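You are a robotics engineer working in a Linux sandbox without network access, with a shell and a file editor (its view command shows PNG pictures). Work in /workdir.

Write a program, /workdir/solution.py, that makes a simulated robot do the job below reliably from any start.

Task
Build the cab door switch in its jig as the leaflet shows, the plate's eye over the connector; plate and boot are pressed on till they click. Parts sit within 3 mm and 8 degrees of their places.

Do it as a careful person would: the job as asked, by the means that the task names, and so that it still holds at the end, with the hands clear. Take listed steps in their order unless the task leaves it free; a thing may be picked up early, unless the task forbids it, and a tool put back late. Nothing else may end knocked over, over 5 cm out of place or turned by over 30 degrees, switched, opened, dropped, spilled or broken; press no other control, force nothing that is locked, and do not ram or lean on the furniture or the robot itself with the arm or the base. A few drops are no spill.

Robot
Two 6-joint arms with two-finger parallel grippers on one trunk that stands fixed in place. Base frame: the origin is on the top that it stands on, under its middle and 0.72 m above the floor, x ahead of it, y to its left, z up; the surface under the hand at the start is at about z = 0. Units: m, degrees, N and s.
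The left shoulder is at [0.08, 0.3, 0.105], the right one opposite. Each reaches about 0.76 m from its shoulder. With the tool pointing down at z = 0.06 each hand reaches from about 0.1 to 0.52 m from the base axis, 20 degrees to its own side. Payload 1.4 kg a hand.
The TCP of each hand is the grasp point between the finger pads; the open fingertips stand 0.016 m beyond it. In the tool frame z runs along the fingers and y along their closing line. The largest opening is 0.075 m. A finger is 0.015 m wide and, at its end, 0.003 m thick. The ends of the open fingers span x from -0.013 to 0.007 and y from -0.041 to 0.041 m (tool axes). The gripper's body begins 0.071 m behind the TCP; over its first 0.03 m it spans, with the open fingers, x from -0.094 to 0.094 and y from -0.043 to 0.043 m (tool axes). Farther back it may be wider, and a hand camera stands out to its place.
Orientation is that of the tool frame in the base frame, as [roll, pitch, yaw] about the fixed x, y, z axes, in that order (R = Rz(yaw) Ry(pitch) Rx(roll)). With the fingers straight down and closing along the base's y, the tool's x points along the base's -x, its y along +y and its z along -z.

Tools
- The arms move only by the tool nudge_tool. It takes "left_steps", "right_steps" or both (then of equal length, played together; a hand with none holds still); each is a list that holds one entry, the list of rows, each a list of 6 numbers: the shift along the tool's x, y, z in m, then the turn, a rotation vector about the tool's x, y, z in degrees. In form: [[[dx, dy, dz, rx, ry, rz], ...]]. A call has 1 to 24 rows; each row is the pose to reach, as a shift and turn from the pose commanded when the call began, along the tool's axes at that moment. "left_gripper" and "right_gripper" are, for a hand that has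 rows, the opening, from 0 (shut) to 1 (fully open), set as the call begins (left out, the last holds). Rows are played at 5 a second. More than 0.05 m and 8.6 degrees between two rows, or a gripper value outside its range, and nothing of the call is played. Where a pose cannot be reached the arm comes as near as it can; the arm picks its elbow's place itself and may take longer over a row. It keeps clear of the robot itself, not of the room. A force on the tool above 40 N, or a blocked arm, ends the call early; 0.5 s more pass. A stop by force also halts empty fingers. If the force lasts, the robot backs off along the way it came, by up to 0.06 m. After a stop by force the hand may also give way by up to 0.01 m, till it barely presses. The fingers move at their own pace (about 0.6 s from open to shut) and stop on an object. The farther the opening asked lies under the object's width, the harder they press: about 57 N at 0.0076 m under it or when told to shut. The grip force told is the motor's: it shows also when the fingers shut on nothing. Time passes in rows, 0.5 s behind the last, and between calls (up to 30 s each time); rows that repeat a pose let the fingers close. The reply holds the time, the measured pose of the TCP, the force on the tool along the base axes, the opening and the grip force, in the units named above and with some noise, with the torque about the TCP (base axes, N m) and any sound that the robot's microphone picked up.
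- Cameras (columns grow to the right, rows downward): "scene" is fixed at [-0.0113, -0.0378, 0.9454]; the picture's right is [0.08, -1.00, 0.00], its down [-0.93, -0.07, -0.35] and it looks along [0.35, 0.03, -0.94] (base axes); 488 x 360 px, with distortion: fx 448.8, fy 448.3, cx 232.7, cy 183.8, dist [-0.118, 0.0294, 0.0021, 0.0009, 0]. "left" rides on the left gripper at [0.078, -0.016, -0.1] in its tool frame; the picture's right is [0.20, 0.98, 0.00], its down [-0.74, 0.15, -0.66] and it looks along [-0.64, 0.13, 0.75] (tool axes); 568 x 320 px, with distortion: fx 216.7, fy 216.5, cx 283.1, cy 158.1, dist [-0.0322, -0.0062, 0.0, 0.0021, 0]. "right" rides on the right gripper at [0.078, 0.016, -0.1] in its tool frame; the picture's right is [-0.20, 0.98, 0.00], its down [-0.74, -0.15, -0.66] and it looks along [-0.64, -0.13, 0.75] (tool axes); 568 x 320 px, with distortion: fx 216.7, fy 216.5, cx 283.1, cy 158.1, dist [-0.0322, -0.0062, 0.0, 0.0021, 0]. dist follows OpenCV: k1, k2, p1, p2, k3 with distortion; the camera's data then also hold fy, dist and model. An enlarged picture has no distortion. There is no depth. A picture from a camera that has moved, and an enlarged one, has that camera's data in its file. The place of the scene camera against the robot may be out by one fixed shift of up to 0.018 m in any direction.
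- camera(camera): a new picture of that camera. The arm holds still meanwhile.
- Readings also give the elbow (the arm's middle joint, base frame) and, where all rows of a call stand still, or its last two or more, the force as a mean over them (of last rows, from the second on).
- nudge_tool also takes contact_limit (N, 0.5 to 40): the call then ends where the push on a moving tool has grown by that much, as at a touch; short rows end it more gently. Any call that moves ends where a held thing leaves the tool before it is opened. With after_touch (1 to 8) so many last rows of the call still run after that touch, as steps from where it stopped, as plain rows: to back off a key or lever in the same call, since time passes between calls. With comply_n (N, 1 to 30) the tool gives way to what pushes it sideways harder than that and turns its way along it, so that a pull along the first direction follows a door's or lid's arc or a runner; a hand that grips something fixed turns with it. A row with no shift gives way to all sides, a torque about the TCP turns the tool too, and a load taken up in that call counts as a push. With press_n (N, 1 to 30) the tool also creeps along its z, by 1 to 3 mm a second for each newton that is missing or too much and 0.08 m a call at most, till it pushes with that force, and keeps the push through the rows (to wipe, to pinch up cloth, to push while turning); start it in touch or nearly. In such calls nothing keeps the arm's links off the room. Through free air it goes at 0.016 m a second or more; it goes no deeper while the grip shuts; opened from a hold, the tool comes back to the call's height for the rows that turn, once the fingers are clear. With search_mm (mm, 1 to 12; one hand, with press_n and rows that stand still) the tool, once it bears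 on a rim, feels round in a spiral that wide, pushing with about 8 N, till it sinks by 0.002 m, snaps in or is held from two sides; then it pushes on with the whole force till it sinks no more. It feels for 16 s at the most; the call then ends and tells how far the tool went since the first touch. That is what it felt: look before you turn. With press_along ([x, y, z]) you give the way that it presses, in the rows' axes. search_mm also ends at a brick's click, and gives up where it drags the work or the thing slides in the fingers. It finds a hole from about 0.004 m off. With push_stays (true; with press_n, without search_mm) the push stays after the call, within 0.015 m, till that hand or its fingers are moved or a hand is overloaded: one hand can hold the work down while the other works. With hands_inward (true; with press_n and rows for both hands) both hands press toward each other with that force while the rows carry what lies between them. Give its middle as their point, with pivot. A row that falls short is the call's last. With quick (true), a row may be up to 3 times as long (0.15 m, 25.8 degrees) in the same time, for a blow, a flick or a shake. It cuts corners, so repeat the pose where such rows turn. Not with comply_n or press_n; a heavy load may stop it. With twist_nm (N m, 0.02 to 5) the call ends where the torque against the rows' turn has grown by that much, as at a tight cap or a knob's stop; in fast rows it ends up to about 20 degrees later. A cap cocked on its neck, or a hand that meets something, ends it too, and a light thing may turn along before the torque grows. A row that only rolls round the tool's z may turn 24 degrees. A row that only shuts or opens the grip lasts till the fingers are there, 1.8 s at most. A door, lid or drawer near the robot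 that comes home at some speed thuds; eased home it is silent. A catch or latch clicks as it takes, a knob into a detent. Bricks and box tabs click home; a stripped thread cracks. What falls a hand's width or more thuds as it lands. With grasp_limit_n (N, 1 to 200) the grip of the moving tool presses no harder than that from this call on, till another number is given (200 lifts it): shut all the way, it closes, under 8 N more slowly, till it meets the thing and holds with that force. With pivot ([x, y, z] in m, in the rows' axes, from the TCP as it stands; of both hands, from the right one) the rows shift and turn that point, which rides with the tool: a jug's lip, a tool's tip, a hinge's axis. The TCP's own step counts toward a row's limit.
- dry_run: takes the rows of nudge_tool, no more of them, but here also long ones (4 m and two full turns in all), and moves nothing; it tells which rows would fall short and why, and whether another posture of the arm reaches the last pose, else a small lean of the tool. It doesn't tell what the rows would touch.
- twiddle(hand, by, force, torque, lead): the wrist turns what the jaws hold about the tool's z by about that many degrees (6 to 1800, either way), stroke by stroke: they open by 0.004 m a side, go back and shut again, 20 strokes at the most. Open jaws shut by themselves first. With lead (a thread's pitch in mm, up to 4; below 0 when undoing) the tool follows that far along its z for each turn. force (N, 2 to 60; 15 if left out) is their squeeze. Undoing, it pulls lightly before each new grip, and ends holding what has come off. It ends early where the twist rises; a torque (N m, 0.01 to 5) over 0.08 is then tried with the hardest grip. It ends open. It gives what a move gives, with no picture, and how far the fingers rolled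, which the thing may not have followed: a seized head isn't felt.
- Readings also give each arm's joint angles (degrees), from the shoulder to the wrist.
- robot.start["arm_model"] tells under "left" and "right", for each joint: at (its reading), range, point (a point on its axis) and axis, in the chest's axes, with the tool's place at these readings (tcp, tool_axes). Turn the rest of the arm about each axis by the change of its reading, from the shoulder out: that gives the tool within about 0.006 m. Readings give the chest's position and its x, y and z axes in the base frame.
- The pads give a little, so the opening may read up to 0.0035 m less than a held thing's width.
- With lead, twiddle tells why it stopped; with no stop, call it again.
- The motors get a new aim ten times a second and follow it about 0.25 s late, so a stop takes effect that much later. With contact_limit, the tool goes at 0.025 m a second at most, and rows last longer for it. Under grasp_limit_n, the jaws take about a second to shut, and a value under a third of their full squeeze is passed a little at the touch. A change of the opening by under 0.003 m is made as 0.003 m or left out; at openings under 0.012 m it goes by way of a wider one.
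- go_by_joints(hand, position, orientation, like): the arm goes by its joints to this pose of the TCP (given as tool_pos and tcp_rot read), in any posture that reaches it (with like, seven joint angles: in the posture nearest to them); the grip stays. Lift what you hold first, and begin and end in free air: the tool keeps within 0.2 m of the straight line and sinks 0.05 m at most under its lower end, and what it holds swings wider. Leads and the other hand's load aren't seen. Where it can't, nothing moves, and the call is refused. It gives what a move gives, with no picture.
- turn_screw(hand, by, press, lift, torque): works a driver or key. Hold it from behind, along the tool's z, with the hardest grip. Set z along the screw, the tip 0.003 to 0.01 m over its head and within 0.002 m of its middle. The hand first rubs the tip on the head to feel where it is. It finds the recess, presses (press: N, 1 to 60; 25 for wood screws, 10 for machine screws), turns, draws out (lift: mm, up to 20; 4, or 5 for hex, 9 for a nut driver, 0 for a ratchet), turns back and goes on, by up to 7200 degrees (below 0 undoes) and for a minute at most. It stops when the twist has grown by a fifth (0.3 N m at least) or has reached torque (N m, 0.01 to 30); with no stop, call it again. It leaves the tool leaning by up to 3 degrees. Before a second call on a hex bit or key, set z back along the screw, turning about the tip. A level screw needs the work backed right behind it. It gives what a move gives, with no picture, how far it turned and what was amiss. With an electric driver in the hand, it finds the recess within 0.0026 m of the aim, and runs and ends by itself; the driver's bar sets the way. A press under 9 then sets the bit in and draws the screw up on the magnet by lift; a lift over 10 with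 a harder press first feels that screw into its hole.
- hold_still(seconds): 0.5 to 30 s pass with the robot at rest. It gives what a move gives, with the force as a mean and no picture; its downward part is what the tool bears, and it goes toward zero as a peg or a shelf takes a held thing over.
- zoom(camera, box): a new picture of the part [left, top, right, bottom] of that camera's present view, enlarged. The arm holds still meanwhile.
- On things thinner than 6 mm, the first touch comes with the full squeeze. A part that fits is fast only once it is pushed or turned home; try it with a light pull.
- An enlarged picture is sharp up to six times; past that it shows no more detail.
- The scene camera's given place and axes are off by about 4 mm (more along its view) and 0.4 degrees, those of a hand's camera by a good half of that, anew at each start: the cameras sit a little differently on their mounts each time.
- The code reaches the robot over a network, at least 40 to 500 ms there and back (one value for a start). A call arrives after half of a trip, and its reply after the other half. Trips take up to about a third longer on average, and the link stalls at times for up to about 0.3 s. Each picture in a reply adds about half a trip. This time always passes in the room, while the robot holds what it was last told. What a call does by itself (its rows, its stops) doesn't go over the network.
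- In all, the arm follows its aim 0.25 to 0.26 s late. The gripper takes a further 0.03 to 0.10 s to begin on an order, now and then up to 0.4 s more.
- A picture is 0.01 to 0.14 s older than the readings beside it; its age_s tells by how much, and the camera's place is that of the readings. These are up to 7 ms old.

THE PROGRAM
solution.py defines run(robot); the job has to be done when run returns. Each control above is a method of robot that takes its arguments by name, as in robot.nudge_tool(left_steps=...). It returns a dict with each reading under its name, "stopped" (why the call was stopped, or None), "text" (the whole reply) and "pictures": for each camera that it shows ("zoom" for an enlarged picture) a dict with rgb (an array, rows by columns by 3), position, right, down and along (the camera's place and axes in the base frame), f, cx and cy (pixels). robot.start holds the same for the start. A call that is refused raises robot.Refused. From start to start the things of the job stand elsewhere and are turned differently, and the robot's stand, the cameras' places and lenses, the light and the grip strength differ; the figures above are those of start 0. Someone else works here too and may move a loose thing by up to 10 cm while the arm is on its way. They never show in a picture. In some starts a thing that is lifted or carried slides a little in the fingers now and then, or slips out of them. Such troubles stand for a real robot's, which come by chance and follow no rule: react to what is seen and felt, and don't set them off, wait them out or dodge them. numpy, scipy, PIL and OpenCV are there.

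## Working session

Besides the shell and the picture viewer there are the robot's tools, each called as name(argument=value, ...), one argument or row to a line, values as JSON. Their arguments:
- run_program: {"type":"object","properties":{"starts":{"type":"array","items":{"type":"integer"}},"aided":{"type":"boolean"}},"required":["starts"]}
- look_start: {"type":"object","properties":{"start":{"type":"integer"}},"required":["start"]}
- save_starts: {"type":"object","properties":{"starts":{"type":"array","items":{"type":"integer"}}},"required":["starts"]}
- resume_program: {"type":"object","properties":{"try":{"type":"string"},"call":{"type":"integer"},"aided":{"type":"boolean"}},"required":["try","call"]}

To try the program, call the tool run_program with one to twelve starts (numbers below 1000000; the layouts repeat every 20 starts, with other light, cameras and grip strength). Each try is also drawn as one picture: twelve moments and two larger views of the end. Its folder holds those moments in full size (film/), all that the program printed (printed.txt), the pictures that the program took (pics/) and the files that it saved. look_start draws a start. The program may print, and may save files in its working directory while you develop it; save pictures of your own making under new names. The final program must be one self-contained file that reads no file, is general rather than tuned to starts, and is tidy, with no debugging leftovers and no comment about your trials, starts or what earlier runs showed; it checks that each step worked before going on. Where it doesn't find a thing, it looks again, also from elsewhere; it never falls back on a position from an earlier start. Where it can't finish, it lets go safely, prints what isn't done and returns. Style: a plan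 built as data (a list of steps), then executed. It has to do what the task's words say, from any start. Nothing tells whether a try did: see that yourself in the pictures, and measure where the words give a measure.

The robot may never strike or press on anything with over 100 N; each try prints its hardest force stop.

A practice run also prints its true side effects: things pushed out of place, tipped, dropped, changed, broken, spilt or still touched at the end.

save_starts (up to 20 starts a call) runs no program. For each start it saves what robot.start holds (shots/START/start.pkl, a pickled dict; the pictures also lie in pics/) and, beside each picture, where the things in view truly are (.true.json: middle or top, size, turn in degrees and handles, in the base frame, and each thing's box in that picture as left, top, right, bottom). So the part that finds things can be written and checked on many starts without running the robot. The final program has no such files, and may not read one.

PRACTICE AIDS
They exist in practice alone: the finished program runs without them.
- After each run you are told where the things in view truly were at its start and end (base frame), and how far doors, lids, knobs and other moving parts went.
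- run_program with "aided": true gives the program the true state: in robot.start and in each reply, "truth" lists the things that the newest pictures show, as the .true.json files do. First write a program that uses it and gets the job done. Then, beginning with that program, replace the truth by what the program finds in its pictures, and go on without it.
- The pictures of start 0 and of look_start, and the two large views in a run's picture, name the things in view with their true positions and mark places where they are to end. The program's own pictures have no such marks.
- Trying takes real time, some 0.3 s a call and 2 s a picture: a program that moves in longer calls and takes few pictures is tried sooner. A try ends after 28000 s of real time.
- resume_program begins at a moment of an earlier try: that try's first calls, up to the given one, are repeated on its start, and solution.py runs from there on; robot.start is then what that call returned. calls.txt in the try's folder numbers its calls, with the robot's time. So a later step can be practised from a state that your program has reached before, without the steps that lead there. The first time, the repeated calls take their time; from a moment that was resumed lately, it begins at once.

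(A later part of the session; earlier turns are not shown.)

```bash
cd /workdir && cat src/h_job.py
```

```text
# ---------------------------------------------------------------- picking up and putting in

PITCHES = np.array([0, -12, 12, -22, 25, -29, 33, 40, 45]) * DEG
REGRASP = 3.0
RIM = np.array([(x, y, 15) for x, y in rectangle((-36, 40), (-30, 30))]) * MM


@dataclass
class Grasp:
    cost: float
    arm: Arm
    place: np.ndarray     # the part on the bench
    tool: np.ndarray
    opening: float


def spins(part, count):
    return [pose(R=turn(2 * np.pi * k / count * Z)) for k in range(count if part.round else 1)]


def facing(part, T, like):
    return with_spin(T, like) if part.round else T


def grips(part, place):
    """The ways to take a part as it lies: the hand's pitch, the part's pose and the hand's."""
    support = apply(place, part.shape.corners)[:, 2].min()
    ends = [place, place @ pose(2 * part.shape.middle, turn(np.pi * X))] if part is SPRING else [place]
    for pitch, T in itertools.product(PITCHES, ends):
        axis = T[:3, 2]
        if not part.round:
            sides = [T[:3, :3] @ side * way for side in part.sides for way in (1, -1)]
        elif abs(axis[2]) < 0.7:
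            sides = [unit(np.cross(axis, Z)) * way for way in (1, -1)]
        else:
            axis = np.sign(axis[2]) * Z
            sides = [hand_axes(heading * DEG)[:, 1] for heading in range(0, 360, 15) if axis[2] > 0 or part is not SPRING]
        for side in sides:
            if abs(side[2]) < 0.5:
                T = pose(T[:3, 3], axes_along(axis, side)) if part.round else T
                down = unit(side * side[2] - Z)
                R = axes_along(down, side) @ turn(-pitch * Y)
                tool = pose(apply(T, part.grip * Z) - 0.011 * R[:, 2], R)
                lowest = apply(tool, hand_points(round(part.width / MM)))[:16, 2].min()
                yield pitch, T, shifted(tool, max(support + 0.001 - lowest, 0) / down[2] * down)


def releases(part, hold):
    """The ways to let a held part go on the bench: a cost, the pose that it settles in, and the hand's pose.

    Where the hand cannot lay the part flat, it may stand it on an edge from which it tips the right way.
    """
    corners, hand = part.shape.corners, hand_points(round(part.width / MM) + 12)
    for rest, spin, way in itertools.product(part.rests, spins(part, 2), (1, -1)):
        place = part.resting([rest])[0] @ spin
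        side = way * (place @ inv(hold))[:3, 1]
        for tilt in np.arange(0, 80 if abs(side[2]) < 0.3 else 0, 3) * DEG:
            T = pose(R=turn(tilt * side)) @ place
            edge = corners[apply(T, corners)[:, 2].argmin()]
            T = shifted(T, apply(place, edge) * [1, 1, 0] - apply(T, edge))
            lever, tool = T[:3, :3] @ (part.shape.middle - edge), T @ inv(hold)
            if tilt > 0 and lever @ np.cross(Z, side) < 0.22 * lever[2]:
                break
            heights, pitch = apply(tool, hand)[:, 2], angle(tool[:3, 2], -Z)
            if heights[:32].min() > -0.002 and heights[32:].min() > 0.004 and pitch < 66 * DEG:
                quarters = round(angle(place[:3, 2], Z) / (np.pi / 2))
                yield REGRASP * (1 + quarters) + tilt / (80 * DEG) + (pitch / (70 * DEG)) ** 2, place, tool
                break


class Job(Bench):
    """Builds the switch."""

    def __init__(self, robot):
        super().__init__(robot)
        self.clicked = set()
        self.known_prospects = {}
        self.trail = np.zeros(3)   # where the part now wanted was last known to be
        self.aside = 1

    def seat(self, part, height):
        return shifted(self.jig @ (POCKET if part is HOUSING else self.built[HOUSING]), height * Z)

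    def blockers(self, but=None):
        return [(shape, T, 0.5 * MM) for shape, T in self.things(but)] + [arm.blocker() for arm in self.arms]

    # Choosing how to take a part

    def placing(self, arm, part, hold):
        """The cost of the best way to put in a part that is held so, and its pose as it begins to enter."""
        options = []
        for spin in spins(part, 12):
            entry = self.seat(part, part.mouth) @ spin
            tools = [shifted(entry, rise * Z) @ inv(hold) for rise in (0.015, part.release + part.spare - part.mouth)]
            options.append((sum(self.effort(arm, tool, part.width + 0.008, part) for tool in tools), entry))
        return min(options, key=first)

    def prospects(self, arm, part, hold):
        """What it costs to put in a part that is held so, and what it costs to lay it down and take it anew."""
        key = (arm.side, part.name, *hold.round(3).ravel())
        if key not in self.known_prospects:
            self.known_prospects[key] = self.placing(arm, part, hold)[0], min([4 * REGRASP] + [way[0] for way in releases(part, hold)])
        return self.known_prospects[key]

    def choose(self, part, place, arms):
        """The grasp that is easiest to take and to go on from."""
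        best = Grasp(np.inf, arms[0], place, place @ pose(R=hand_axes(0)), 0.075)
        for (pitch, T, tool), arm in itertools.product(grips(part, place), arms):
            cost = (pitch / (40 * DEG)) ** 2 + 0.3 * abs(tool[1, 3] - arm.base[1])
            if cost > best.cost or self.gaps(tool, part.width + 0.003, [(part.shape, T)]).min() < 0:
                continue
            cost, opening = min((cost + extra + self.effort(arm, tool, part.width + room, part), part.width + room)
                                for room, extra in ((0.018, 0), (0.01, 0.4)))
            if cost < best.cost:
                cost += min(self.prospects(arm, part, inv(tool) @ T))
                best = min(best, Grasp(cost, arm, T, tool, opening), key=lambda grasp: grasp.cost)
        return best

    def best_release(self, arm):
        """Where to lay the held part down so that it is easy to take again and put in; also the hand's pose there."""
        part, options = arm.part, []
        handy = (arm.carried[:3, 3] + self.jig[:3, 3]) / 2 * [1, 1, 0]
        spots = sorted(self.bare_spots(), key=lambda spot: np.linalg.norm(spot - handy))[:12:3]
        ways = distinct(part, [(-cost, place, tool) for cost, place, tool in releases(part, arm.hold)], 2)
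        for (k, spot), (value, place, tool), yaw in itertools.product(enumerate(spots), ways, range(0, 360, 30)):
            at = pose(spot, turn(yaw * DEG * Z))
            if arm.joints_for(shifted(at @ tool, 0.03 * Z)) is not None:
                options.append((self.effort(arm, at @ tool, part.width + 0.012) + 0.1 * k - value, at @ place, at @ tool))
        options = sorted((option for option in options if np.isfinite(option[0])), key=first)
        if not options:
            raise Trouble(f"there is no room to lay the {part.name} down")
        best = (np.inf, *options[0][1:])
        for cost, place, tool in options[:24]:
            if cost < best[0] - 0.5:
                best = min(best, (cost + self.choose(part, place, self.arms).cost, place, tool), key=first)
        return best

    # Picking up

    def close_look(self, arm, part, reach):
        view = arm.look_at(apply(self.loose[part], part.shape.corners), reach)
        view.blockers = self.blockers(part)
        return view

    def examine(self, part, grasp):
        """Looks at a loose part from two places near by, and gives what they show of its pose."""
        arm, heading = grasp.arm, bearing(grasp.tool[:3, 1]) - np.pi / 2
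        axes = [hand_axes(heading), grasp.tool[:3, :3]]
        self.park(self.other(arm))
        self.aside, views, found = -self.aside, [], []
        for aside, height, reach, least in ((0.055, 0.085, 0.022, LIKELY - 0.08), (0, 0.065, 0, LIKELY)):
            middle = apply(self.loose[part], part.shape.middle)
            self.trail = middle * [1, 1, 0]
            tools = [pose(middle + way * aside * R[:, 1] - height * R[:, 2], R) for R in axes for way in (self.aside, -self.aside)]
            self.travel(arm, self.vantage(arm, tools), 0.075)
            views.append(self.close_look(arm, part, 0.022 + reach))
            level = views[-1].on_level(views[-1].project(middle), 0.01)[0] * [1, 1, 0]
            cells = np.unique([level + (x, y, 0) for x, y in rectangle((-reach, reach), (-reach, reach))], axis=0)
            found += self.spot(part, views[-1], part.rests, cells)
            rated = self.weighed(part, cross_check(part, views, found))
            print('  examine',part.name,[(round(float(v),2),(T[:3,3]/MM).round().tolist(),round(angle(T[:3,2],Z)/DEG),round(bearing(T[:3,0])/DEG)) for v,T in distinct(part,rated,2)])
            value, self.loose[part] = max(rated + [(0, self.loose[part])], key=first)
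            if value < least:
                self.let_downs.append((part, self.loose.pop(part)))
                raise Trouble(f"the {part.name} is not where it was seen")
        raised = self.fixture_gap(apply(self.loose[part], part.shape.corners)).min() < 0.006
        spread = np.array([15, 15, 12 if raised else 3, 8, 8, 10]) * STEP
        belief = Belief(self.loose[part], np.diag(spread ** 2), views[0].camera)
        for view in views:
            self.track(part, belief, view, 0.012)
        return belief

    def track(self, part, belief, view, reach):
        """Sharpens the belief by one more view; tells whether that showed the part."""
        value, fit = refit(part, view, belief.pose, reach, (-4, 0, 4))
        before = belief.pose
        if value > 0.3:
            fit.pose = facing(part, fit.pose, belief.pose)
            belief.add(fit, view)
            self.loose[part] = belief.pose
        print('    track',round(value,2),(difference(belief.pose,before)/STEP).round(1))
        return value > 0.3

    def pick(self, part):
        if part not in self.loose:
            self.search(part, self.trail)
        grasp = self.choose(part, self.loose[part], self.arms)
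        belief = self.examine(part, grasp)
        grasp, best = (self.choose(part, belief.pose, arms) for arms in ([grasp.arm], self.arms))
        if best.cost < grasp.cost - 1:
            belief = self.examine(part, best)
            grasp = self.choose(part, belief.pose, [best.arm])
        print('grasp',part.name,grasp.arm.side,round(grasp.cost,2),(grasp.tool[:3,3]/MM).round(),'tilt',round(angle(grasp.tool[:3,2],-Z)/DEG),'head',round(bearing(grasp.tool[:3,1])/DEG-90))
        if not np.isfinite(grasp.cost):
            raise Trouble(f"the {part.name} lies out of reach")
        belief.pose = self.loose[part] = grasp.place
        grasp.arm.mishaps.append(grasp.tool)
        self.reach_for(part, grasp, belief)
        self.close_on(part, grasp.arm)
        grasp.arm.mishaps.pop()
        return grasp.arm

    def reach_for(self, part, grasp, belief):
        """Brings the open fingers down round the part, looking at it on the way."""
        arm, point = grasp.arm, part.grip * Z
        above = apply(inv(grasp.tool) @ grasp.place, part.shape.corners)[:, 2].min() - TIP - 0.012
        self.travel(arm, grasp.tool @ pose(above * Z), grasp.opening)
        for back in (above + 0.007, above / 2, 0, 0, 0, 0, 0):
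            if not self.track(part, belief, self.close_look(arm, part, 0.01), 0.007) and back < above / 2:
                raise Trouble(f"the {part.name} is no longer under the hand")
            goal = shifted(grasp.tool, apply(belief.pose, point) - apply(grasp.place, point))
            miss = difference(inv(goal) @ arm.tool, np.eye(4)) / STEP
            print('  at grasp',miss.round(1),arm.force)
            if np.all(np.abs(miss) < [2.2, 2.0, 2.2, 4, 4, 4]):
                return
            arm.glide(goal @ pose(back * Z), contact_limit=14)
        if np.any(np.abs(miss) > [3.5, 3.5, 4, 6, 6, 6]):
            raise Trouble(f"the fingers do not get round the {part.name}")

    def close_on(self, part, arm):
        """Shuts the fingers, which bring the part square between them, and lifts it."""
        hold = inv(arm.tool) @ self.loose[part]
        sides = [unit(Y - hold[1, 2] * hold[:3, 2])] if part.round else [hold[:3, :3] @ side for side in part.sides]
        side = max(sides, key=lambda side: abs(side[1]))
        R = turn_onto(side * np.sign(side[1]), Y) @ hold[:3, :3]
        hold = pose(apply(hold, part.grip * Z) * [1, 0, 1] - part.grip * R[:, 2], R)
        arm.grip(0, part.squeeze)
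        print('  opening',round(arm.opening/MM,1),arm.reply[arm.side+'_grasp_force'])
        if not 0.6 * part.width < arm.opening < part.width + 0.003:
            raise Trouble(f"the fingers did not close squarely on the {part.name}")
        arm.part, arm.hold = part, hold
        del self.loose[part]
        arm.glide(shifted(arm.tool, 0.03 * Z))

    # Letting go

    def let_go(self, arm, room=0.012):
        """Opens the fingers a little and draws them off."""
        part, arm.part = arm.part, None
        if part is not None:
            arm.grip(part.width + room)
        arm.glide(shifted(arm.tool, 0.045 * unit(Z - arm.tool[:3, 2])))

    def set_down(self, arm):
        cost, place, tool = self.best_release(arm)
        print('set down',arm.part.name,round(cost,2),(place[:3,3]/MM).round(),round(bearing(place[:3,0])/DEG),round(angle(place[:3,2],Z)/DEG),'from',round(angle((tool@arm.hold)[:3,2],Z)/DEG),'pitch',round(angle(tool[:3,2],-Z)/DEG))
        self.park(self.other(arm))
        self.travel(arm, shifted(tool, 0.02 * Z))
        arm.glide(shifted(tool, -0.002 * Z), 0.003)
        self.loose[arm.part] = place
        self.let_go(arm)

    # Seeing at the jig

    def watch(self, arm, *busy):
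        """Brings the free hand's camera to look at the jig from the side, clear of the other arm and these poses of it."""
        other, options = self.other(arm), []
        balls = [other.balls(joints) for joints in (other.joints, *map(other.nearest, busy))]
        for azimuth, distance, pitch in itertools.product(np.arange(50, 165, 10) * DEG, (0.28, 0.32, 0.36), (40, 28, 15)):
            R = hand_axes(np.pi + arm.sign * azimuth, pitch * DEG)
            eye = self.jig[:3, 3] + 0.05 * Z + distance * np.array([np.cos(azimuth), arm.sign * np.sin(azimuth), 0.42])
            tool = pose(eye - R @ arm.mount[:3, 3], R)
            cost = 2 * distance + 0.5 * (azimuth - 105 * DEG) ** 2 + 0.01 * (40 - pitch)
            options.append((cost + self.effort(arm, tool, 0.075, others=[*balls, balls[-1] + [0, 0.02 * arm.sign, 0]], margin=0.02), tool))
        cost, tool = min(options, key=first)
        print('  watch',round(cost,2),(tool[:3,3]/MM).round(),round(angle(tool[:3,2],-Z)/DEG))
        if cost > 4:
            self.park(arm)
        elif np.abs(difference(tool, arm.tool) / STEP).max() > 20:
            self.travel(arm, tool, 0.075)

    def jig_view(self, arm, part, place):
        """A picture of the jig and a part at it, if it shows the jig; the arm's pose is put right by that."""
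        view = arm.look_at(np.vstack([apply(place, part.shape.corners), apply(self.jig, RIM)]), 0.01)
        view.blockers = self.blockers(part)[1:] + [(part.shape, place, 2 * MM)]
        spread, fit = np.array([3, 3, 3, 1, 1, 1]) * STEP, Fit(self.jig)
        for reach in (0.005, 0.02):
            for start in [self.jig] + [T for _, T in scan(JIG, [view], [self.jig], slides(reach))]:
                fit = max(fit, fit_shape(JIG, [view], start, spread, (3, 2, 1.2, 0.7, 0.5), self.jig), key=lambda f: f.score)
            if fit.score > 0.6:
                break
        print('    jig',arm.side,round(fit.score,2),fit.seen,(difference(fit.pose,self.jig)/STEP).round(1))
        if fit.score < 0.45 or fit.seen < 60:
            return []
        correction = self.jig @ inv(fit.pose)
        arm.fix, view.camera = correction @ arm.fix, correction @ view.camera
        return [view]

    def fit_at_jig(self, part, views, guess, starts, spread):
        """The rating and the best fit of the part from any of the starts."""
        for view in views:
            view.blockers = self.blockers(part)
        seen = [part.seen_in(view, guess[:3, 3]) for view in views]
        fits = [fit_shape(part.shape, seen, T, spread, (3, 2, 1.2, 0.7, 0.5)) for T in starts]
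        rated = [(max([0] + [rating(part, view, fit) for view in views]), fit) for fit in fits]
        value, fit = max(rated, key=first + item[1].score - 8 * np.linalg.norm(difference(item[1].pose, guess)[:3]))
        fit.pose = facing(part, fit.pose, guess)
        print('  fit',part.name,round(fit.score,2),fit.seen,[round(rating(part,view,fit),2) for view in views],(difference(fit.pose,guess)/STEP).round(1))
        return value, fit

    def measure(self, arm):
        """Finds with both cameras how the part sits in the fingers, in which it may have slid or turned."""
        part = arm.part
        views = self.jig_view(arm, part, arm.carried)
        views += self.jig_view(self.other(arm), part, arm.carried)
        for view in views:
            view.blockers = self.blockers()
        pads = arm.tool @ pose(0.011 * Z)
        poses = [pads @ pose(R=turn(a * DEG * Y)) @ inv(pads) @ arm.carried for a in range(-20, 21, 4)]
        seen = [part.seen_in(view, pads[:3, 3]) for view in views]
        starts = [arm.carried] + [T for _, T in scan(part.shape, seen, poses, slides(0.01, pads[:3, [0, 2]].T))]
        axes = np.kron(np.eye(2), pads[:3, :3])
        spread = axes @ np.diag(1 / (np.array([2.5, 1.2, 2.5, 2, 4, 2]) * STEP) ** 2) @ axes.T
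        fit = self.fit_at_jig(part, views, arm.carried, starts, spread)[1]
        if fit.score < 0.35:
            raise Trouble(f"the {part.name} cannot be made out in the fingers")
        arm.hold = inv(arm.tool) @ fit.pose

    def look_down(self, arm):
        """Brings a hand's camera to look steeply down on the jig, and the other's to look from the side."""
        heading = bearing(self.jig[:3, 3] - arm.base)
        tool = self.vantage(arm, [pose(self.jig[:3, 3] + 0.115 * Z, hand_axes(heading + a * DEG)) for a in (0, -30, 30)])
        self.park(self.other(arm))
        self.travel(arm, tool, 0.075)
        self.watch(self.other(arm))

    def locate(self, part):
        """How far a part that has been let go is from its seat, or None if the cameras do not show it there."""
        seat = self.seat(part, part.seat)
        views = [view for arm in self.arms for view in self.jig_view(arm, part, seat)]
        if part is SPRING:
            return np.zeros(6) if any(shows_spring(view, self.seat(part, 0)) for view in views) else None
        starts = [shifted(seat, rise * MM * Z) for rise in (0, -3, 3, 6, 9)]
        value, fit = self.fit_at_jig(part, views, seat, starts, np.array([1.5, 1.5, 3, 3, 3, 3]) * STEP)
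        off = difference(fit.pose, seat)
        limits = np.array([3, 3, 2.5, 4, 4, 6] if part is HOUSING else [3.5, 3.5, 3.5 if part is PLUNGER else 11, 12, 12, 9])
        return off if value > 0.36 and np.all(np.abs(off) < limits * STEP) and off[2] > -0.003 else None

    def sits(self, part, arm):
        """Tells whether a part sits in its place, looking again from above if it does not seem to."""
        off = self.locate(part)
        if off is None:
            self.look_down(arm)
            off = self.locate(part)
        print('sits',part.name,None if off is None else (off/STEP).round(1),arm.heard_click)
        self.built.pop(part, None)
        if off is None:
            self.trail = self.jig[:3, 3]
            return False
        play = off * [1, 1, 0, 0, 0, 1] if part is HOUSING else np.zeros(6)
        self.built[part] = inv(self.jig) @ moved(self.seat(part, part.seat), play)
        flush = part is PLATE and off[2] < 0.0015 and np.abs(off[3:5]).max() < 2 * DEG
        if flush or arm.heard_click and off[2] < 0.003:
            self.clicked.add(part)
        return True

    # Putting in

    def align(self, arm, entry):
        """Brings the held part to hang where the shoulder alone will lower it into its entry."""
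        measured = True
        for attempt in range(14):
            there = arm.tool_at(arm.lowered(arm.joints, entry[2, 3])) @ arm.hold
            goal = facing(arm.part, entry, there)
            miss, gap = difference(goal, there) / STEP, arm.carried[2, 3] - entry[2, 3]
            print('  miss',miss.round(1),'gap',round(gap/MM,1),measured)
            if np.linalg.norm(miss[:2]) < 0.8 + 0.07 * attempt and np.abs(miss[3:]).max() < 2 and 0.003 < gap < 0.016:
                if measured:
                    return
                self.measure(arm)
                measured = True
            else:
                joints = arm.lowered(arm.nearest(goal @ inv(arm.hold), arm.joints), entry[2, 3] + 0.009)
                swing = np.linalg.norm(arm.jacobian(arm.joints)[:2], axis=0) + 0.02
                which = np.abs(joints - arm.joints) * swing > 0.35 * MM
                arm.land(joints, which | [False, True, False, False, False, False])
                measured = False
        raise Trouble(f"the {arm.part.name} could not be lined up")

    def lower(self, arm, entry, height):
        """Dips the part into its entry and lowers it; tells whether it got down to the height."""
        arm.follow(np.linspace(arm.joints, arm.lowered(arm.joints, entry[2, 3] - 0.005), 8)[1:])
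        print('  dipped',(difference(arm.carried,facing(arm.part,entry,arm.carried))/STEP).round(1),arm.force)
        goal = facing(arm.part, shifted(entry, (height - entry[2, 3]) * Z), arm.carried)
        for _ in range(2):
            if height + 0.0015 < arm.carried[2, 3] < entry[2, 3] - 0.0015:
                arm.glide(goal @ inv(arm.hold), 0.0025)
                print('  lowered',(difference(arm.carried,goal)/STEP).round(1),arm.force)
        return arm.carried[2, 3] < height + 0.0035

    def put_in(self, arm):
        part = arm.part
        entry = self.placing(arm, part, arm.hold)[1]
        self.travel(arm, shifted(entry, 0.015 * Z) @ inv(arm.hold))
        self.watch(self.other(arm), shifted(entry, (part.release - part.mouth) * Z) @ inv(arm.hold))
        for attempt in range(3):
            self.measure(arm)
            entry = facing(part, entry, arm.carried)
            for height in np.linspace(part.release, part.release + part.spare, 5):
                tool = shifted(entry, (height - part.mouth) * Z) @ inv(arm.hold)
                if self.gaps(tool, part.width, self.things()).min() > 0.002:
                    break
            if self.effort(arm, tool, part.width) > 2 * REGRASP:
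                raise Trouble(f"the {part.name} has moved too far in the fingers")
            self.align(arm, entry)
            if self.lower(arm, entry, entry[2, 3] + height - part.mouth):
                return
            arm.glide(shifted(entry, 0.012 * Z) @ inv(arm.hold))
        raise Trouble(f"the {part.name} does not go in")

    def install(self, part):
        """Takes a part, puts it in, lets go and looks whether it sits there."""
        for arm in self.arms:
            arm.heard_click = False
        if part not in self.loose and np.linalg.norm((self.trail - self.jig[:3, 3])[:2]) < 0.05:
            arm = min(self.arms, key=lambda arm: np.linalg.norm(arm.tool[:3, 3] - self.trail))
            self.look_down(arm)
            if self.sits(part, arm):
                return
        for _ in range(4):
            arm = self.pick(part)
            straight_in, anew = self.prospects(arm, part, arm.hold)
            if straight_in < min(anew, 2 * REGRASP) + 1.5:
                break
            self.set_down(arm)
        else:
            raise Trouble(f"no grasp was found with which the {part.name} can be put in")
        self.put_in(arm)
        if part.push:
            arm.press(arm.carried[:3, 3], part.push, 0.006)
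        self.let_go(arm)
        if not self.sits(part, arm):
            raise Trouble(f"the {part.name} does not sit in its place")

    def press_home(self, part, opening, height):
        """Presses a part down with the fingertips, this far apart and at this height on it, till it clicks."""
        if part not in self.built:
            self.install(part)
        if part in self.clicked:
            return
        point = apply(self.seat(part, part.seat), height * Z)
        headings = range(0, 360, 15) if part.round else bearing(self.jig[:3, 0]) / DEG + np.array([0, 180])
        tools = [pose(point + TIP * Z, hand_axes(heading * DEG)) for heading in headings]
        arm, tool = min(itertools.product(self.arms, tools), key=lambda pair: self.effort(*pair, opening, part)
                        + np.linalg.norm(difference(pair[0].tool, pair[1])[:3]))
        other = self.other(arm)
        if arm.room(arm.nearest(tool), [other.balls(other.joints)])[2] < ROOM:
            self.park(other)
        self.travel(arm, shifted(tool, (part.shape.corners[:, 2].max() - height + 0.012) * Z), opening)
        self.watch(other, tool)
        for _ in range(4):
            self.jig_view(arm, part, self.seat(part, part.seat))
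            if np.linalg.norm(difference(tool, arm.tool)[:2]) < 0.0012:
                break
            arm.land(arm.nearest(pose([*tool[:2, 3], arm.tool[2, 3]], tool[:3, :3]), arm.joints))
        arm.heard_click = False
        arm.glide(tool, 0.003)
        print('  touch',(difference(arm.tool,tool)/STEP).round(1),arm.force)
        arm.press(point, 34, 0.012)
        self.let_go(arm)
        if not self.sits(part, arm) or part not in self.clicked:
            raise Trouble(f"the {part.name} has not clicked home")

    def stand_clear(self):
        for arm in self.arms:
            self.park(arm)

    def recover(self, trouble):
        """Gets both hands up and empty."""
        if isinstance(trouble, Slip):
            self.trail = trouble.place
        for arm in self.arms:
            if arm.part is None and arm.opening < 0.04:
                arm.grip(arm.opening + 0.008)
            if arm.tool[2, 3] < 0.11:
                arm.glide(shifted(arm.tool, 0.04 * Z))
        for arm in self.arms:
            if arm.part is not None:
                self.set_down(arm)
```

```bash
cd /workdir && cat src/i_plan.py src/d_parts.py dev/rec.py dev/show.sh dev/brief.sh
```

```text
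# ---------------------------------------------------------------- the plan

PLAN = [
    ("find the jig", Job.find_jig),
    ("measure the arms against the jig", Job.learn_arms),
    ("find the parts", Job.find_parts),
    ("put the housing into the pocket", Job.install, HOUSING),
    ("put the spring into the bore", Job.install, SPRING),
    ("put the plunger on the spring", Job.install, PLUNGER),
    ("put the plate on, its eye over the connector", Job.install, PLATE),
    ("press the plate till it clicks", Job.press_home, PLATE, 0.023, 0.002),
    ("put the boot on", Job.install, BOOT),
    ("press the boot till it clicks", Job.press_home, BOOT, 0.0, 0.022),
    ("take the hands away", Job.stand_clear),
]
ATTEMPTS = 10


def attempt(robot, action, *arguments):
    """Runs an action, and gives the trouble that ended it, if any."""
    try:
        action(*arguments)
    except (Trouble, robot.Refused) as trouble:
        print(f"  {trouble}")
        return trouble
    return None


def carry_out(robot, job, action, arguments):
    """Runs a step till it works, freeing the hands after each trouble; tells whether it worked."""
    for _ in range(ATTEMPTS):
        trouble = attempt(robot, action, job, *arguments)
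        if trouble is None:
            return True
        for _ in range(3):
            trouble = trouble and attempt(robot, job.recover, trouble)
    return False


def run(robot):
    np.set_printoptions(suppress=True,linewidth=200)
    job = Job(robot)
    for index, (label, action, *arguments) in enumerate(PLAN):
        print(label, job.arms[0].reply["clock"], job.arms[1].reply["clock"])
        if not carry_out(robot, job, action, arguments):
            attempt(robot, job.stand_clear)
            print("Not done: " + "; ".join(step[0] for step in PLAN[index:]) + ".")
            return
    print("The switch is built.")


# ---------------------------------------------------------------- the jig, the parts and the hand

def jig_shape():
    """Origin under the middle of the base, x towards the pocket's narrow end."""
    s = Shape(2.5)
    s.block((-60, 60), (-36.15, 36.15), (0, 9.8))
    for x, y in itertools.product((-51.35, 51.35), (-27.2, 27.2)):
        s.lathe([(4, 9.8), (4, 13.3)], x, y)
    outer, mouth = rectangle((-28.85, 34.05), (-24, 24)), rectangle((-20.95, 26.15), (-16, 16))
    for outline, z in ((outer, 9.8), (outer, 25), (mouth, 25), (rectangle((-19.45, 24.65), (-14.5, 14.5)), 23.3)):
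        s.loop(outline, z)
    for k in range(4):
        s.line((*outer[k], 9.8), (*outer[k], 25))
        s.solid([(*corner, z) for corner in (outer[k], outer[k - 1], mouth[k], mouth[k - 1]) for z in (9.8, 25)])
    for k in (-1, 1):
        s.line((24.65, k * 9.7, 22.7), (10.1, k * 9.7, 22.7), (10.1, k * 14.5, 22.7))
    return s


def housing_shape():
    """Origin under the bore, x towards the connector."""
    s = Shape()
    s.block((-13.85, 13.85), (-13.85, 13.85), (0, 35.8))
    s.block((13.85, 29.7), (-8.9, 8.9), (0.2, 18.3))
    s.ring(9.55, 35.8)
    s.ring(8.3, 34.4)
    s.line(*[(29.7, y, z) for y, z in ((-7.3, 1.8), (7.3, 1.8), (7.3, 16.7), (-7.3, 16.7), (-7.3, 1.8))])
    return s


def spring_shape():
    s = Shape(1.0)
    s.lathe([(6.8, 0.5), (6.8, 24.6)])
    return s


def plunger_shape():
    s = Shape(1.0)
    s.lathe([(4.2, 0), (4.2, 6.5)])
    s.lathe([(8.1, 6.5), (8.1, 10.1)])
    s.lathe([(6, 10.1), (6, 28.3), (5.6, 29.6), (4.7, 30.6), (3.4, 31)])
    return s


def plate_shape():
    """Origin on the underside in the middle of the collar, x towards the eye."""
    s = Shape(1.3)
    nose = [(42.3 + 11.15 * np.cos(a), 11.15 * np.sin(a)) for a in np.linspace(-78, 78, 9) * DEG]
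    body = [nose[-1], (14, 16.65), (-17.1, 16.65), (-17.1, -16.65), (14, -16.65), nose[0]]
    s.solid([(x, y, z) for x, y in body + nose for z in (0, 2)])
    for z in (0, 2):
        s.line(*[(x, y, z) for x, y in body])
        s.ring(11.15, z, 42.3, arc=(-78, 78))
    s.ring(3.1, 2, 42.3)
    s.ring(6.55, 7.1)
    s.lathe([(9, 2), (9, 5.5), (7.6, 7.1)])
    for k in (-1, 1):
        s.line(*[(x, k * 17.05, z) for x, z in ((-9, 0), (-9, -9.4), (9, -9.4), (9, 0))])
        s.block((-9, 9), (k * 15.5, k * 17.05), (-9.4, 0), edges=False)
    return s


def boot_shape():
    s = Shape(1.0)
    s.lathe([(12.9, 0), (12.9, 8), (12.2, 11.2), (10, 14.8)])
    s.lathe([(10, 14.8), (10.5, 15.8), (7.4, 21.6), (6, 22)])
    return s


def board_shape():
    """The black kit board, which parts may lean or stand on."""
    s = Shape(2.5)
    s.block((-55, 55), (-30, 30), (0, 10))
    s.block((-47, 7), (-9, 9), (10, 22))
    s.lathe([(4, 10), (4, 20)], 36, -14)
    return s


def leaflet_shape(length):
    """A leaning sheet with its foot along the y axis."""
    s = Shape()
    s.solid([(x, y, z) for y in (-length / 2, length / 2) for x, z in ((0, -20), (0, 0), (130, 265), (190, -20))])
    return s


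def trunk_shape():
    """The camera post, the arms' feet and the bounds of the work to either side, in the base frame."""
    s = Shape()
    s.block((-300, 900), (-900, -435), (0, 900), edges=False)
    s.block((-300, 900), (480, 900), (0, 900), edges=False)
    s.post([(58, 0), (58, 35), (42, 70)])
    s.solid([(x + dx, y, z) for x, z in ((5, 70), (-230, 600)) for dx, y in rectangle((-28, 28), (-24, 24))])
    for y in (-300, 300):
        s.block((20, 100), (y - 95, y + 95), (0, 6), edges=False)
        s.post([(45, 0), (45, 120)], 70, y)
    return s


@lru_cache(maxsize=None)
def hand_shape(opening):
    """The hand in the tool frame, with the fingers this many mm apart."""
    s = Shape()
    for k in (-1, 1):
        def at(*corners):
            return [(x, k * (opening / 2 + 0.2 + y), z) for x, y, z in corners]
        s.line(*at((5.6, 2.75, 15), (5.95, 7.3, -11.5), (5.8, 23.5, -50)))
        s.line(*at((5.6, 0.2, 15.7), (5.6, 2.2, 15.7)))
        knee = [(5.8, 0, -11.5), (5.8, 7.2, -11.5), (-41, 1.5, -11.5), (-41, 6, -11.5)]
        s.solid(at(*knee, (5.5, 0, 15.7), (5.5, 2.5, 15.7), (-5, 0, 15.7), (-5, 2.5, 15.7)))
        s.solid(at(*knee, *[(x, y, z) for x in (5.7, -95) for y in (3, 23.4) for z in (-53, -71)]))
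    s.block((-95, 18), (-45, 45), (-101, -62), edges=False)
    s.block((-95, -10), (-32, 32), (-200, -101), edges=False)
    return s


@lru_cache(maxsize=None)
def hand_points(opening):
    """Points all over the hand, the camera and the wrist, in the tool frame."""
    fingers = [(x, k * (opening / 2 + y), z)
               for z, far, thick in ((16, -5, 3), (11, -12, 4), (6, -18, 5), (0, -26, 6), (-11, -41, 8), (-30, -65, 15), (-53, -95, 24))
               for x in np.linspace(6, far, 4) for y in (0, thick) for k in (-1, 1)]
    body = itertools.product((-95, -55, -20, 18), (-45, 0, 45), (-65, -101))
    camera = [(x, y, z) for x, z in ((95, -86), (111, -104), (80, -132), (62, -114)) for y in (-37, 37)]
    wrist = itertools.product((-95, -10), (-32, 32), (-150, -200))
    return np.array([*fingers, *body, *camera, *wrist]) * MM


@dataclass
class Look:
    """The range of View.colours on a thing, how much of it shows them, and the least contrast of its corners."""
    low: tuple
    high: tuple
    share: float = 1.0
    contrast: float = 0.0

    def holds(self, colours):
        return np.all((colours >= self.low) & (colours <= self.high), axis=-1)


@dataclass(eq=False)
class Part:
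    """Lengths are in m, heights in the part's own frame unless said otherwise."""
    name: str
    shape: Shape
    look: Look
    rests: list       # rotation vectors (degrees) to the ways it lies, the usual way first
    sides: tuple      # the directions in which the pads may close on it; none for a round part
    width: float      # between the pads
    grip: float       # height of the point that the pads take
    squeeze: float    # N
    mouth: float      # its height over the housing's bottom where it begins to enter
    release: float    # ... where it is let go
    spare: float      # how much higher than that it may be let go
    seat: float       # its height when it is home
    push: float = 0   # N with which it is pressed down before it is let go

    @property
    def round(self):
        return not self.sides

    def seen_in(self, view, point):
        return view.filled(point) if self.look is WIRE else view

    def resting(self, rests):
        """All the poses in which it may lie in these ways on the bench, with its middle over the origin."""
        poses = []
        for rest in rests:
            R = turn(np.array(rest) * DEG)
            corners = (self.shape.corners - self.shape.middle) @ R.T
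            count = 1 if self.round and abs(R[2, 2]) > 0.99 else int(np.abs(corners[:, :2]).max() / (0.75 * MM))
            for yaw in np.arange(count) * 2 * np.pi / count:
                poses.append(pose(-corners[:, 2].min() * Z, turn(yaw * Z) @ R) @ pose(-self.shape.middle))
        return poses


BROWN = Look((3.5, 0.38, -0.14, 0), (5.3, 1.4, 0.1, 1), 0.65, 0.004)
WIRE = Look((3.6, -0.9, -0.1, 0.016), (6, 0.4, 0.14, 1), 0.9, 0.003)
WHITE = Look((4.6, -0.2, -0.05, 0), (6, 0.38, 0.12, 0.045), 0.75, 0.0005)
STEEL = Look((4.2, -0.3, -0.06, 0), (6, 0.48, 0.14, 1), 0.55, 0.02)
BLACK = Look((0, -0.25, -0.08, 0), (4.5, 0.28, 0.08, 1), 0.7, 0.005)
SLATE = Look((3.3, -0.3, -0.07, 0), (4.8, 0.33, 0.07, 1))
GREEN = Look((0, -0.5, 0.13, 0), (6, 0.25, 1, 1))

UPRIGHT = (0, 0, 0)
HOUSING = Part("housing", housing_shape(), BROWN, [UPRIGHT, (90, 0, 0), (-90, 0, 0), (0, -90, 0), (180, 0, 0)],
               (X, Y), width=0.028, grip=0.028, squeeze=35, mouth=0.013, release=0.0, spare=0.0, seat=0.0, push=4)
SPRING = Part("spring", spring_shape(), WIRE, [UPRIGHT, (0, 90, 0)],
              (), width=0.0136, grip=0.021, squeeze=15, mouth=0.036, release=0.022, spare=0.008, seat=0.006)
PLUNGER = Part("plunger", plunger_shape(), WHITE, [UPRIGHT, (0, 97, 0)],
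               (), width=0.012, grip=0.024, squeeze=15, mouth=0.033, release=0.026, spare=0.002, seat=0.0245)
PLATE = Part("plate", plate_shape(), STEEL, [(0, 12, 0), (0, -12, 0), (0, 172, 0)],
             (Y,), width=0.034, grip=-0.002, squeeze=45, mouth=0.057, release=0.037, spare=0.0, seat=0.036, push=28)
BOOT = Part("boot", boot_shape(), BLACK, [UPRIGHT, (0, 104, 0)],
            (), width=0.026, grip=0.009, squeeze=5, mouth=0.057, release=0.041, spare=0.003, seat=0.038)
PARTS = [HOUSING, SPRING, PLUNGER, PLATE, BOOT]
JIG, BOARD, TRUNK = jig_shape(), board_shape(), trunk_shape()
POCKET = pose([-0.0054, 0, 0.012])


import pickle as _pickle, traceback as _tb, time as _time
class _Rec:
    def __init__(s,robot):
        s._r=robot; s.Refused=robot.Refused; s.log=[]; s.old=[]
        if 'RESUME' in globals():
            s.old=_pickle.load(open('/workdir/runs/%s/log.pkl'%RESUME[0],'rb'))[:RESUME[1]+1]
            s.start=s._old()
        else:
            s.start=robot.start; s._add('start',{},robot.start)
    def _old(s):
        e=s.old[len(s.log)]; s.log.append(e); r=dict(e['r'])
        r['pictures']={c:{**p,'rgb':cv2.imdecode(np.frombuffer(p['png'],np.uint8),1)} for c,p in r['pictures'].items()}
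        if len(s.log)==len(s.old): print('--- live from',len(s.log),r['clock'],s._r.start['clock'])
        return r
    def _add(s,name,kw,r):
        o={k:v for k,v in r.items() if k!='pictures'}
        o['pictures']={c:{**{k:v for k,v in p.items() if k!='rgb'},'png':cv2.imencode('.png',np.ascontiguousarray(p['rgb']))[1].tobytes()} for c,p in r.get('pictures',{}).items()}
        s.log.append(dict(tag=name,kw=kw,r=o))
    def __getattr__(s,name):
        def call(**kw):
            if len(s.log)<len(s.old): return s._old()
            r=getattr(s._r,name)(**kw); s._add(name,kw,r); return r
        return call
_inner_run=run
def run(robot):
    r=_Rec(robot); t=_time.process_time()
    import io,contextlib
    buf=io.StringIO()
    try:
        with contextlib.redirect_stdout(buf): _inner_run(r)
    except Exception: print(_tb.format_exc()[-700:])
    finally:
        open('debug.txt','w').write(buf.getvalue()); ls=buf.getvalue().split('\n'); print('troubles',sum(l.startswith('  the ') or l.startswith('  no ') for l in ls),ls[-2][:60])
        _pickle.dump(r.log,open('log.pkl','wb')); print('calls',len(r.log),'pics',sum(len(e['r']['pictures']) for e in r.log),'cpu',round(_time.process_time()-t))
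#!/bin/bash
f=/workdir/runs/$1/debug.txt; [ -f $f ] || f=/workdir/runs/$1/printed.txt
sed 's/np.float64//g' $f | cut -c1-${2:-170} | grep -v '    track\|at grasp\|    jig\|  miss\|    press\|^right_\|^left_\|^right joints\|^left joints\|    spring'
#!/bin/bash
bash /workdir/dev/show.sh $1 ${2:-130} | grep -v '  fit\|examine\|lowered\|dipped\|candidates\|  opening\|watch\|touch'
```

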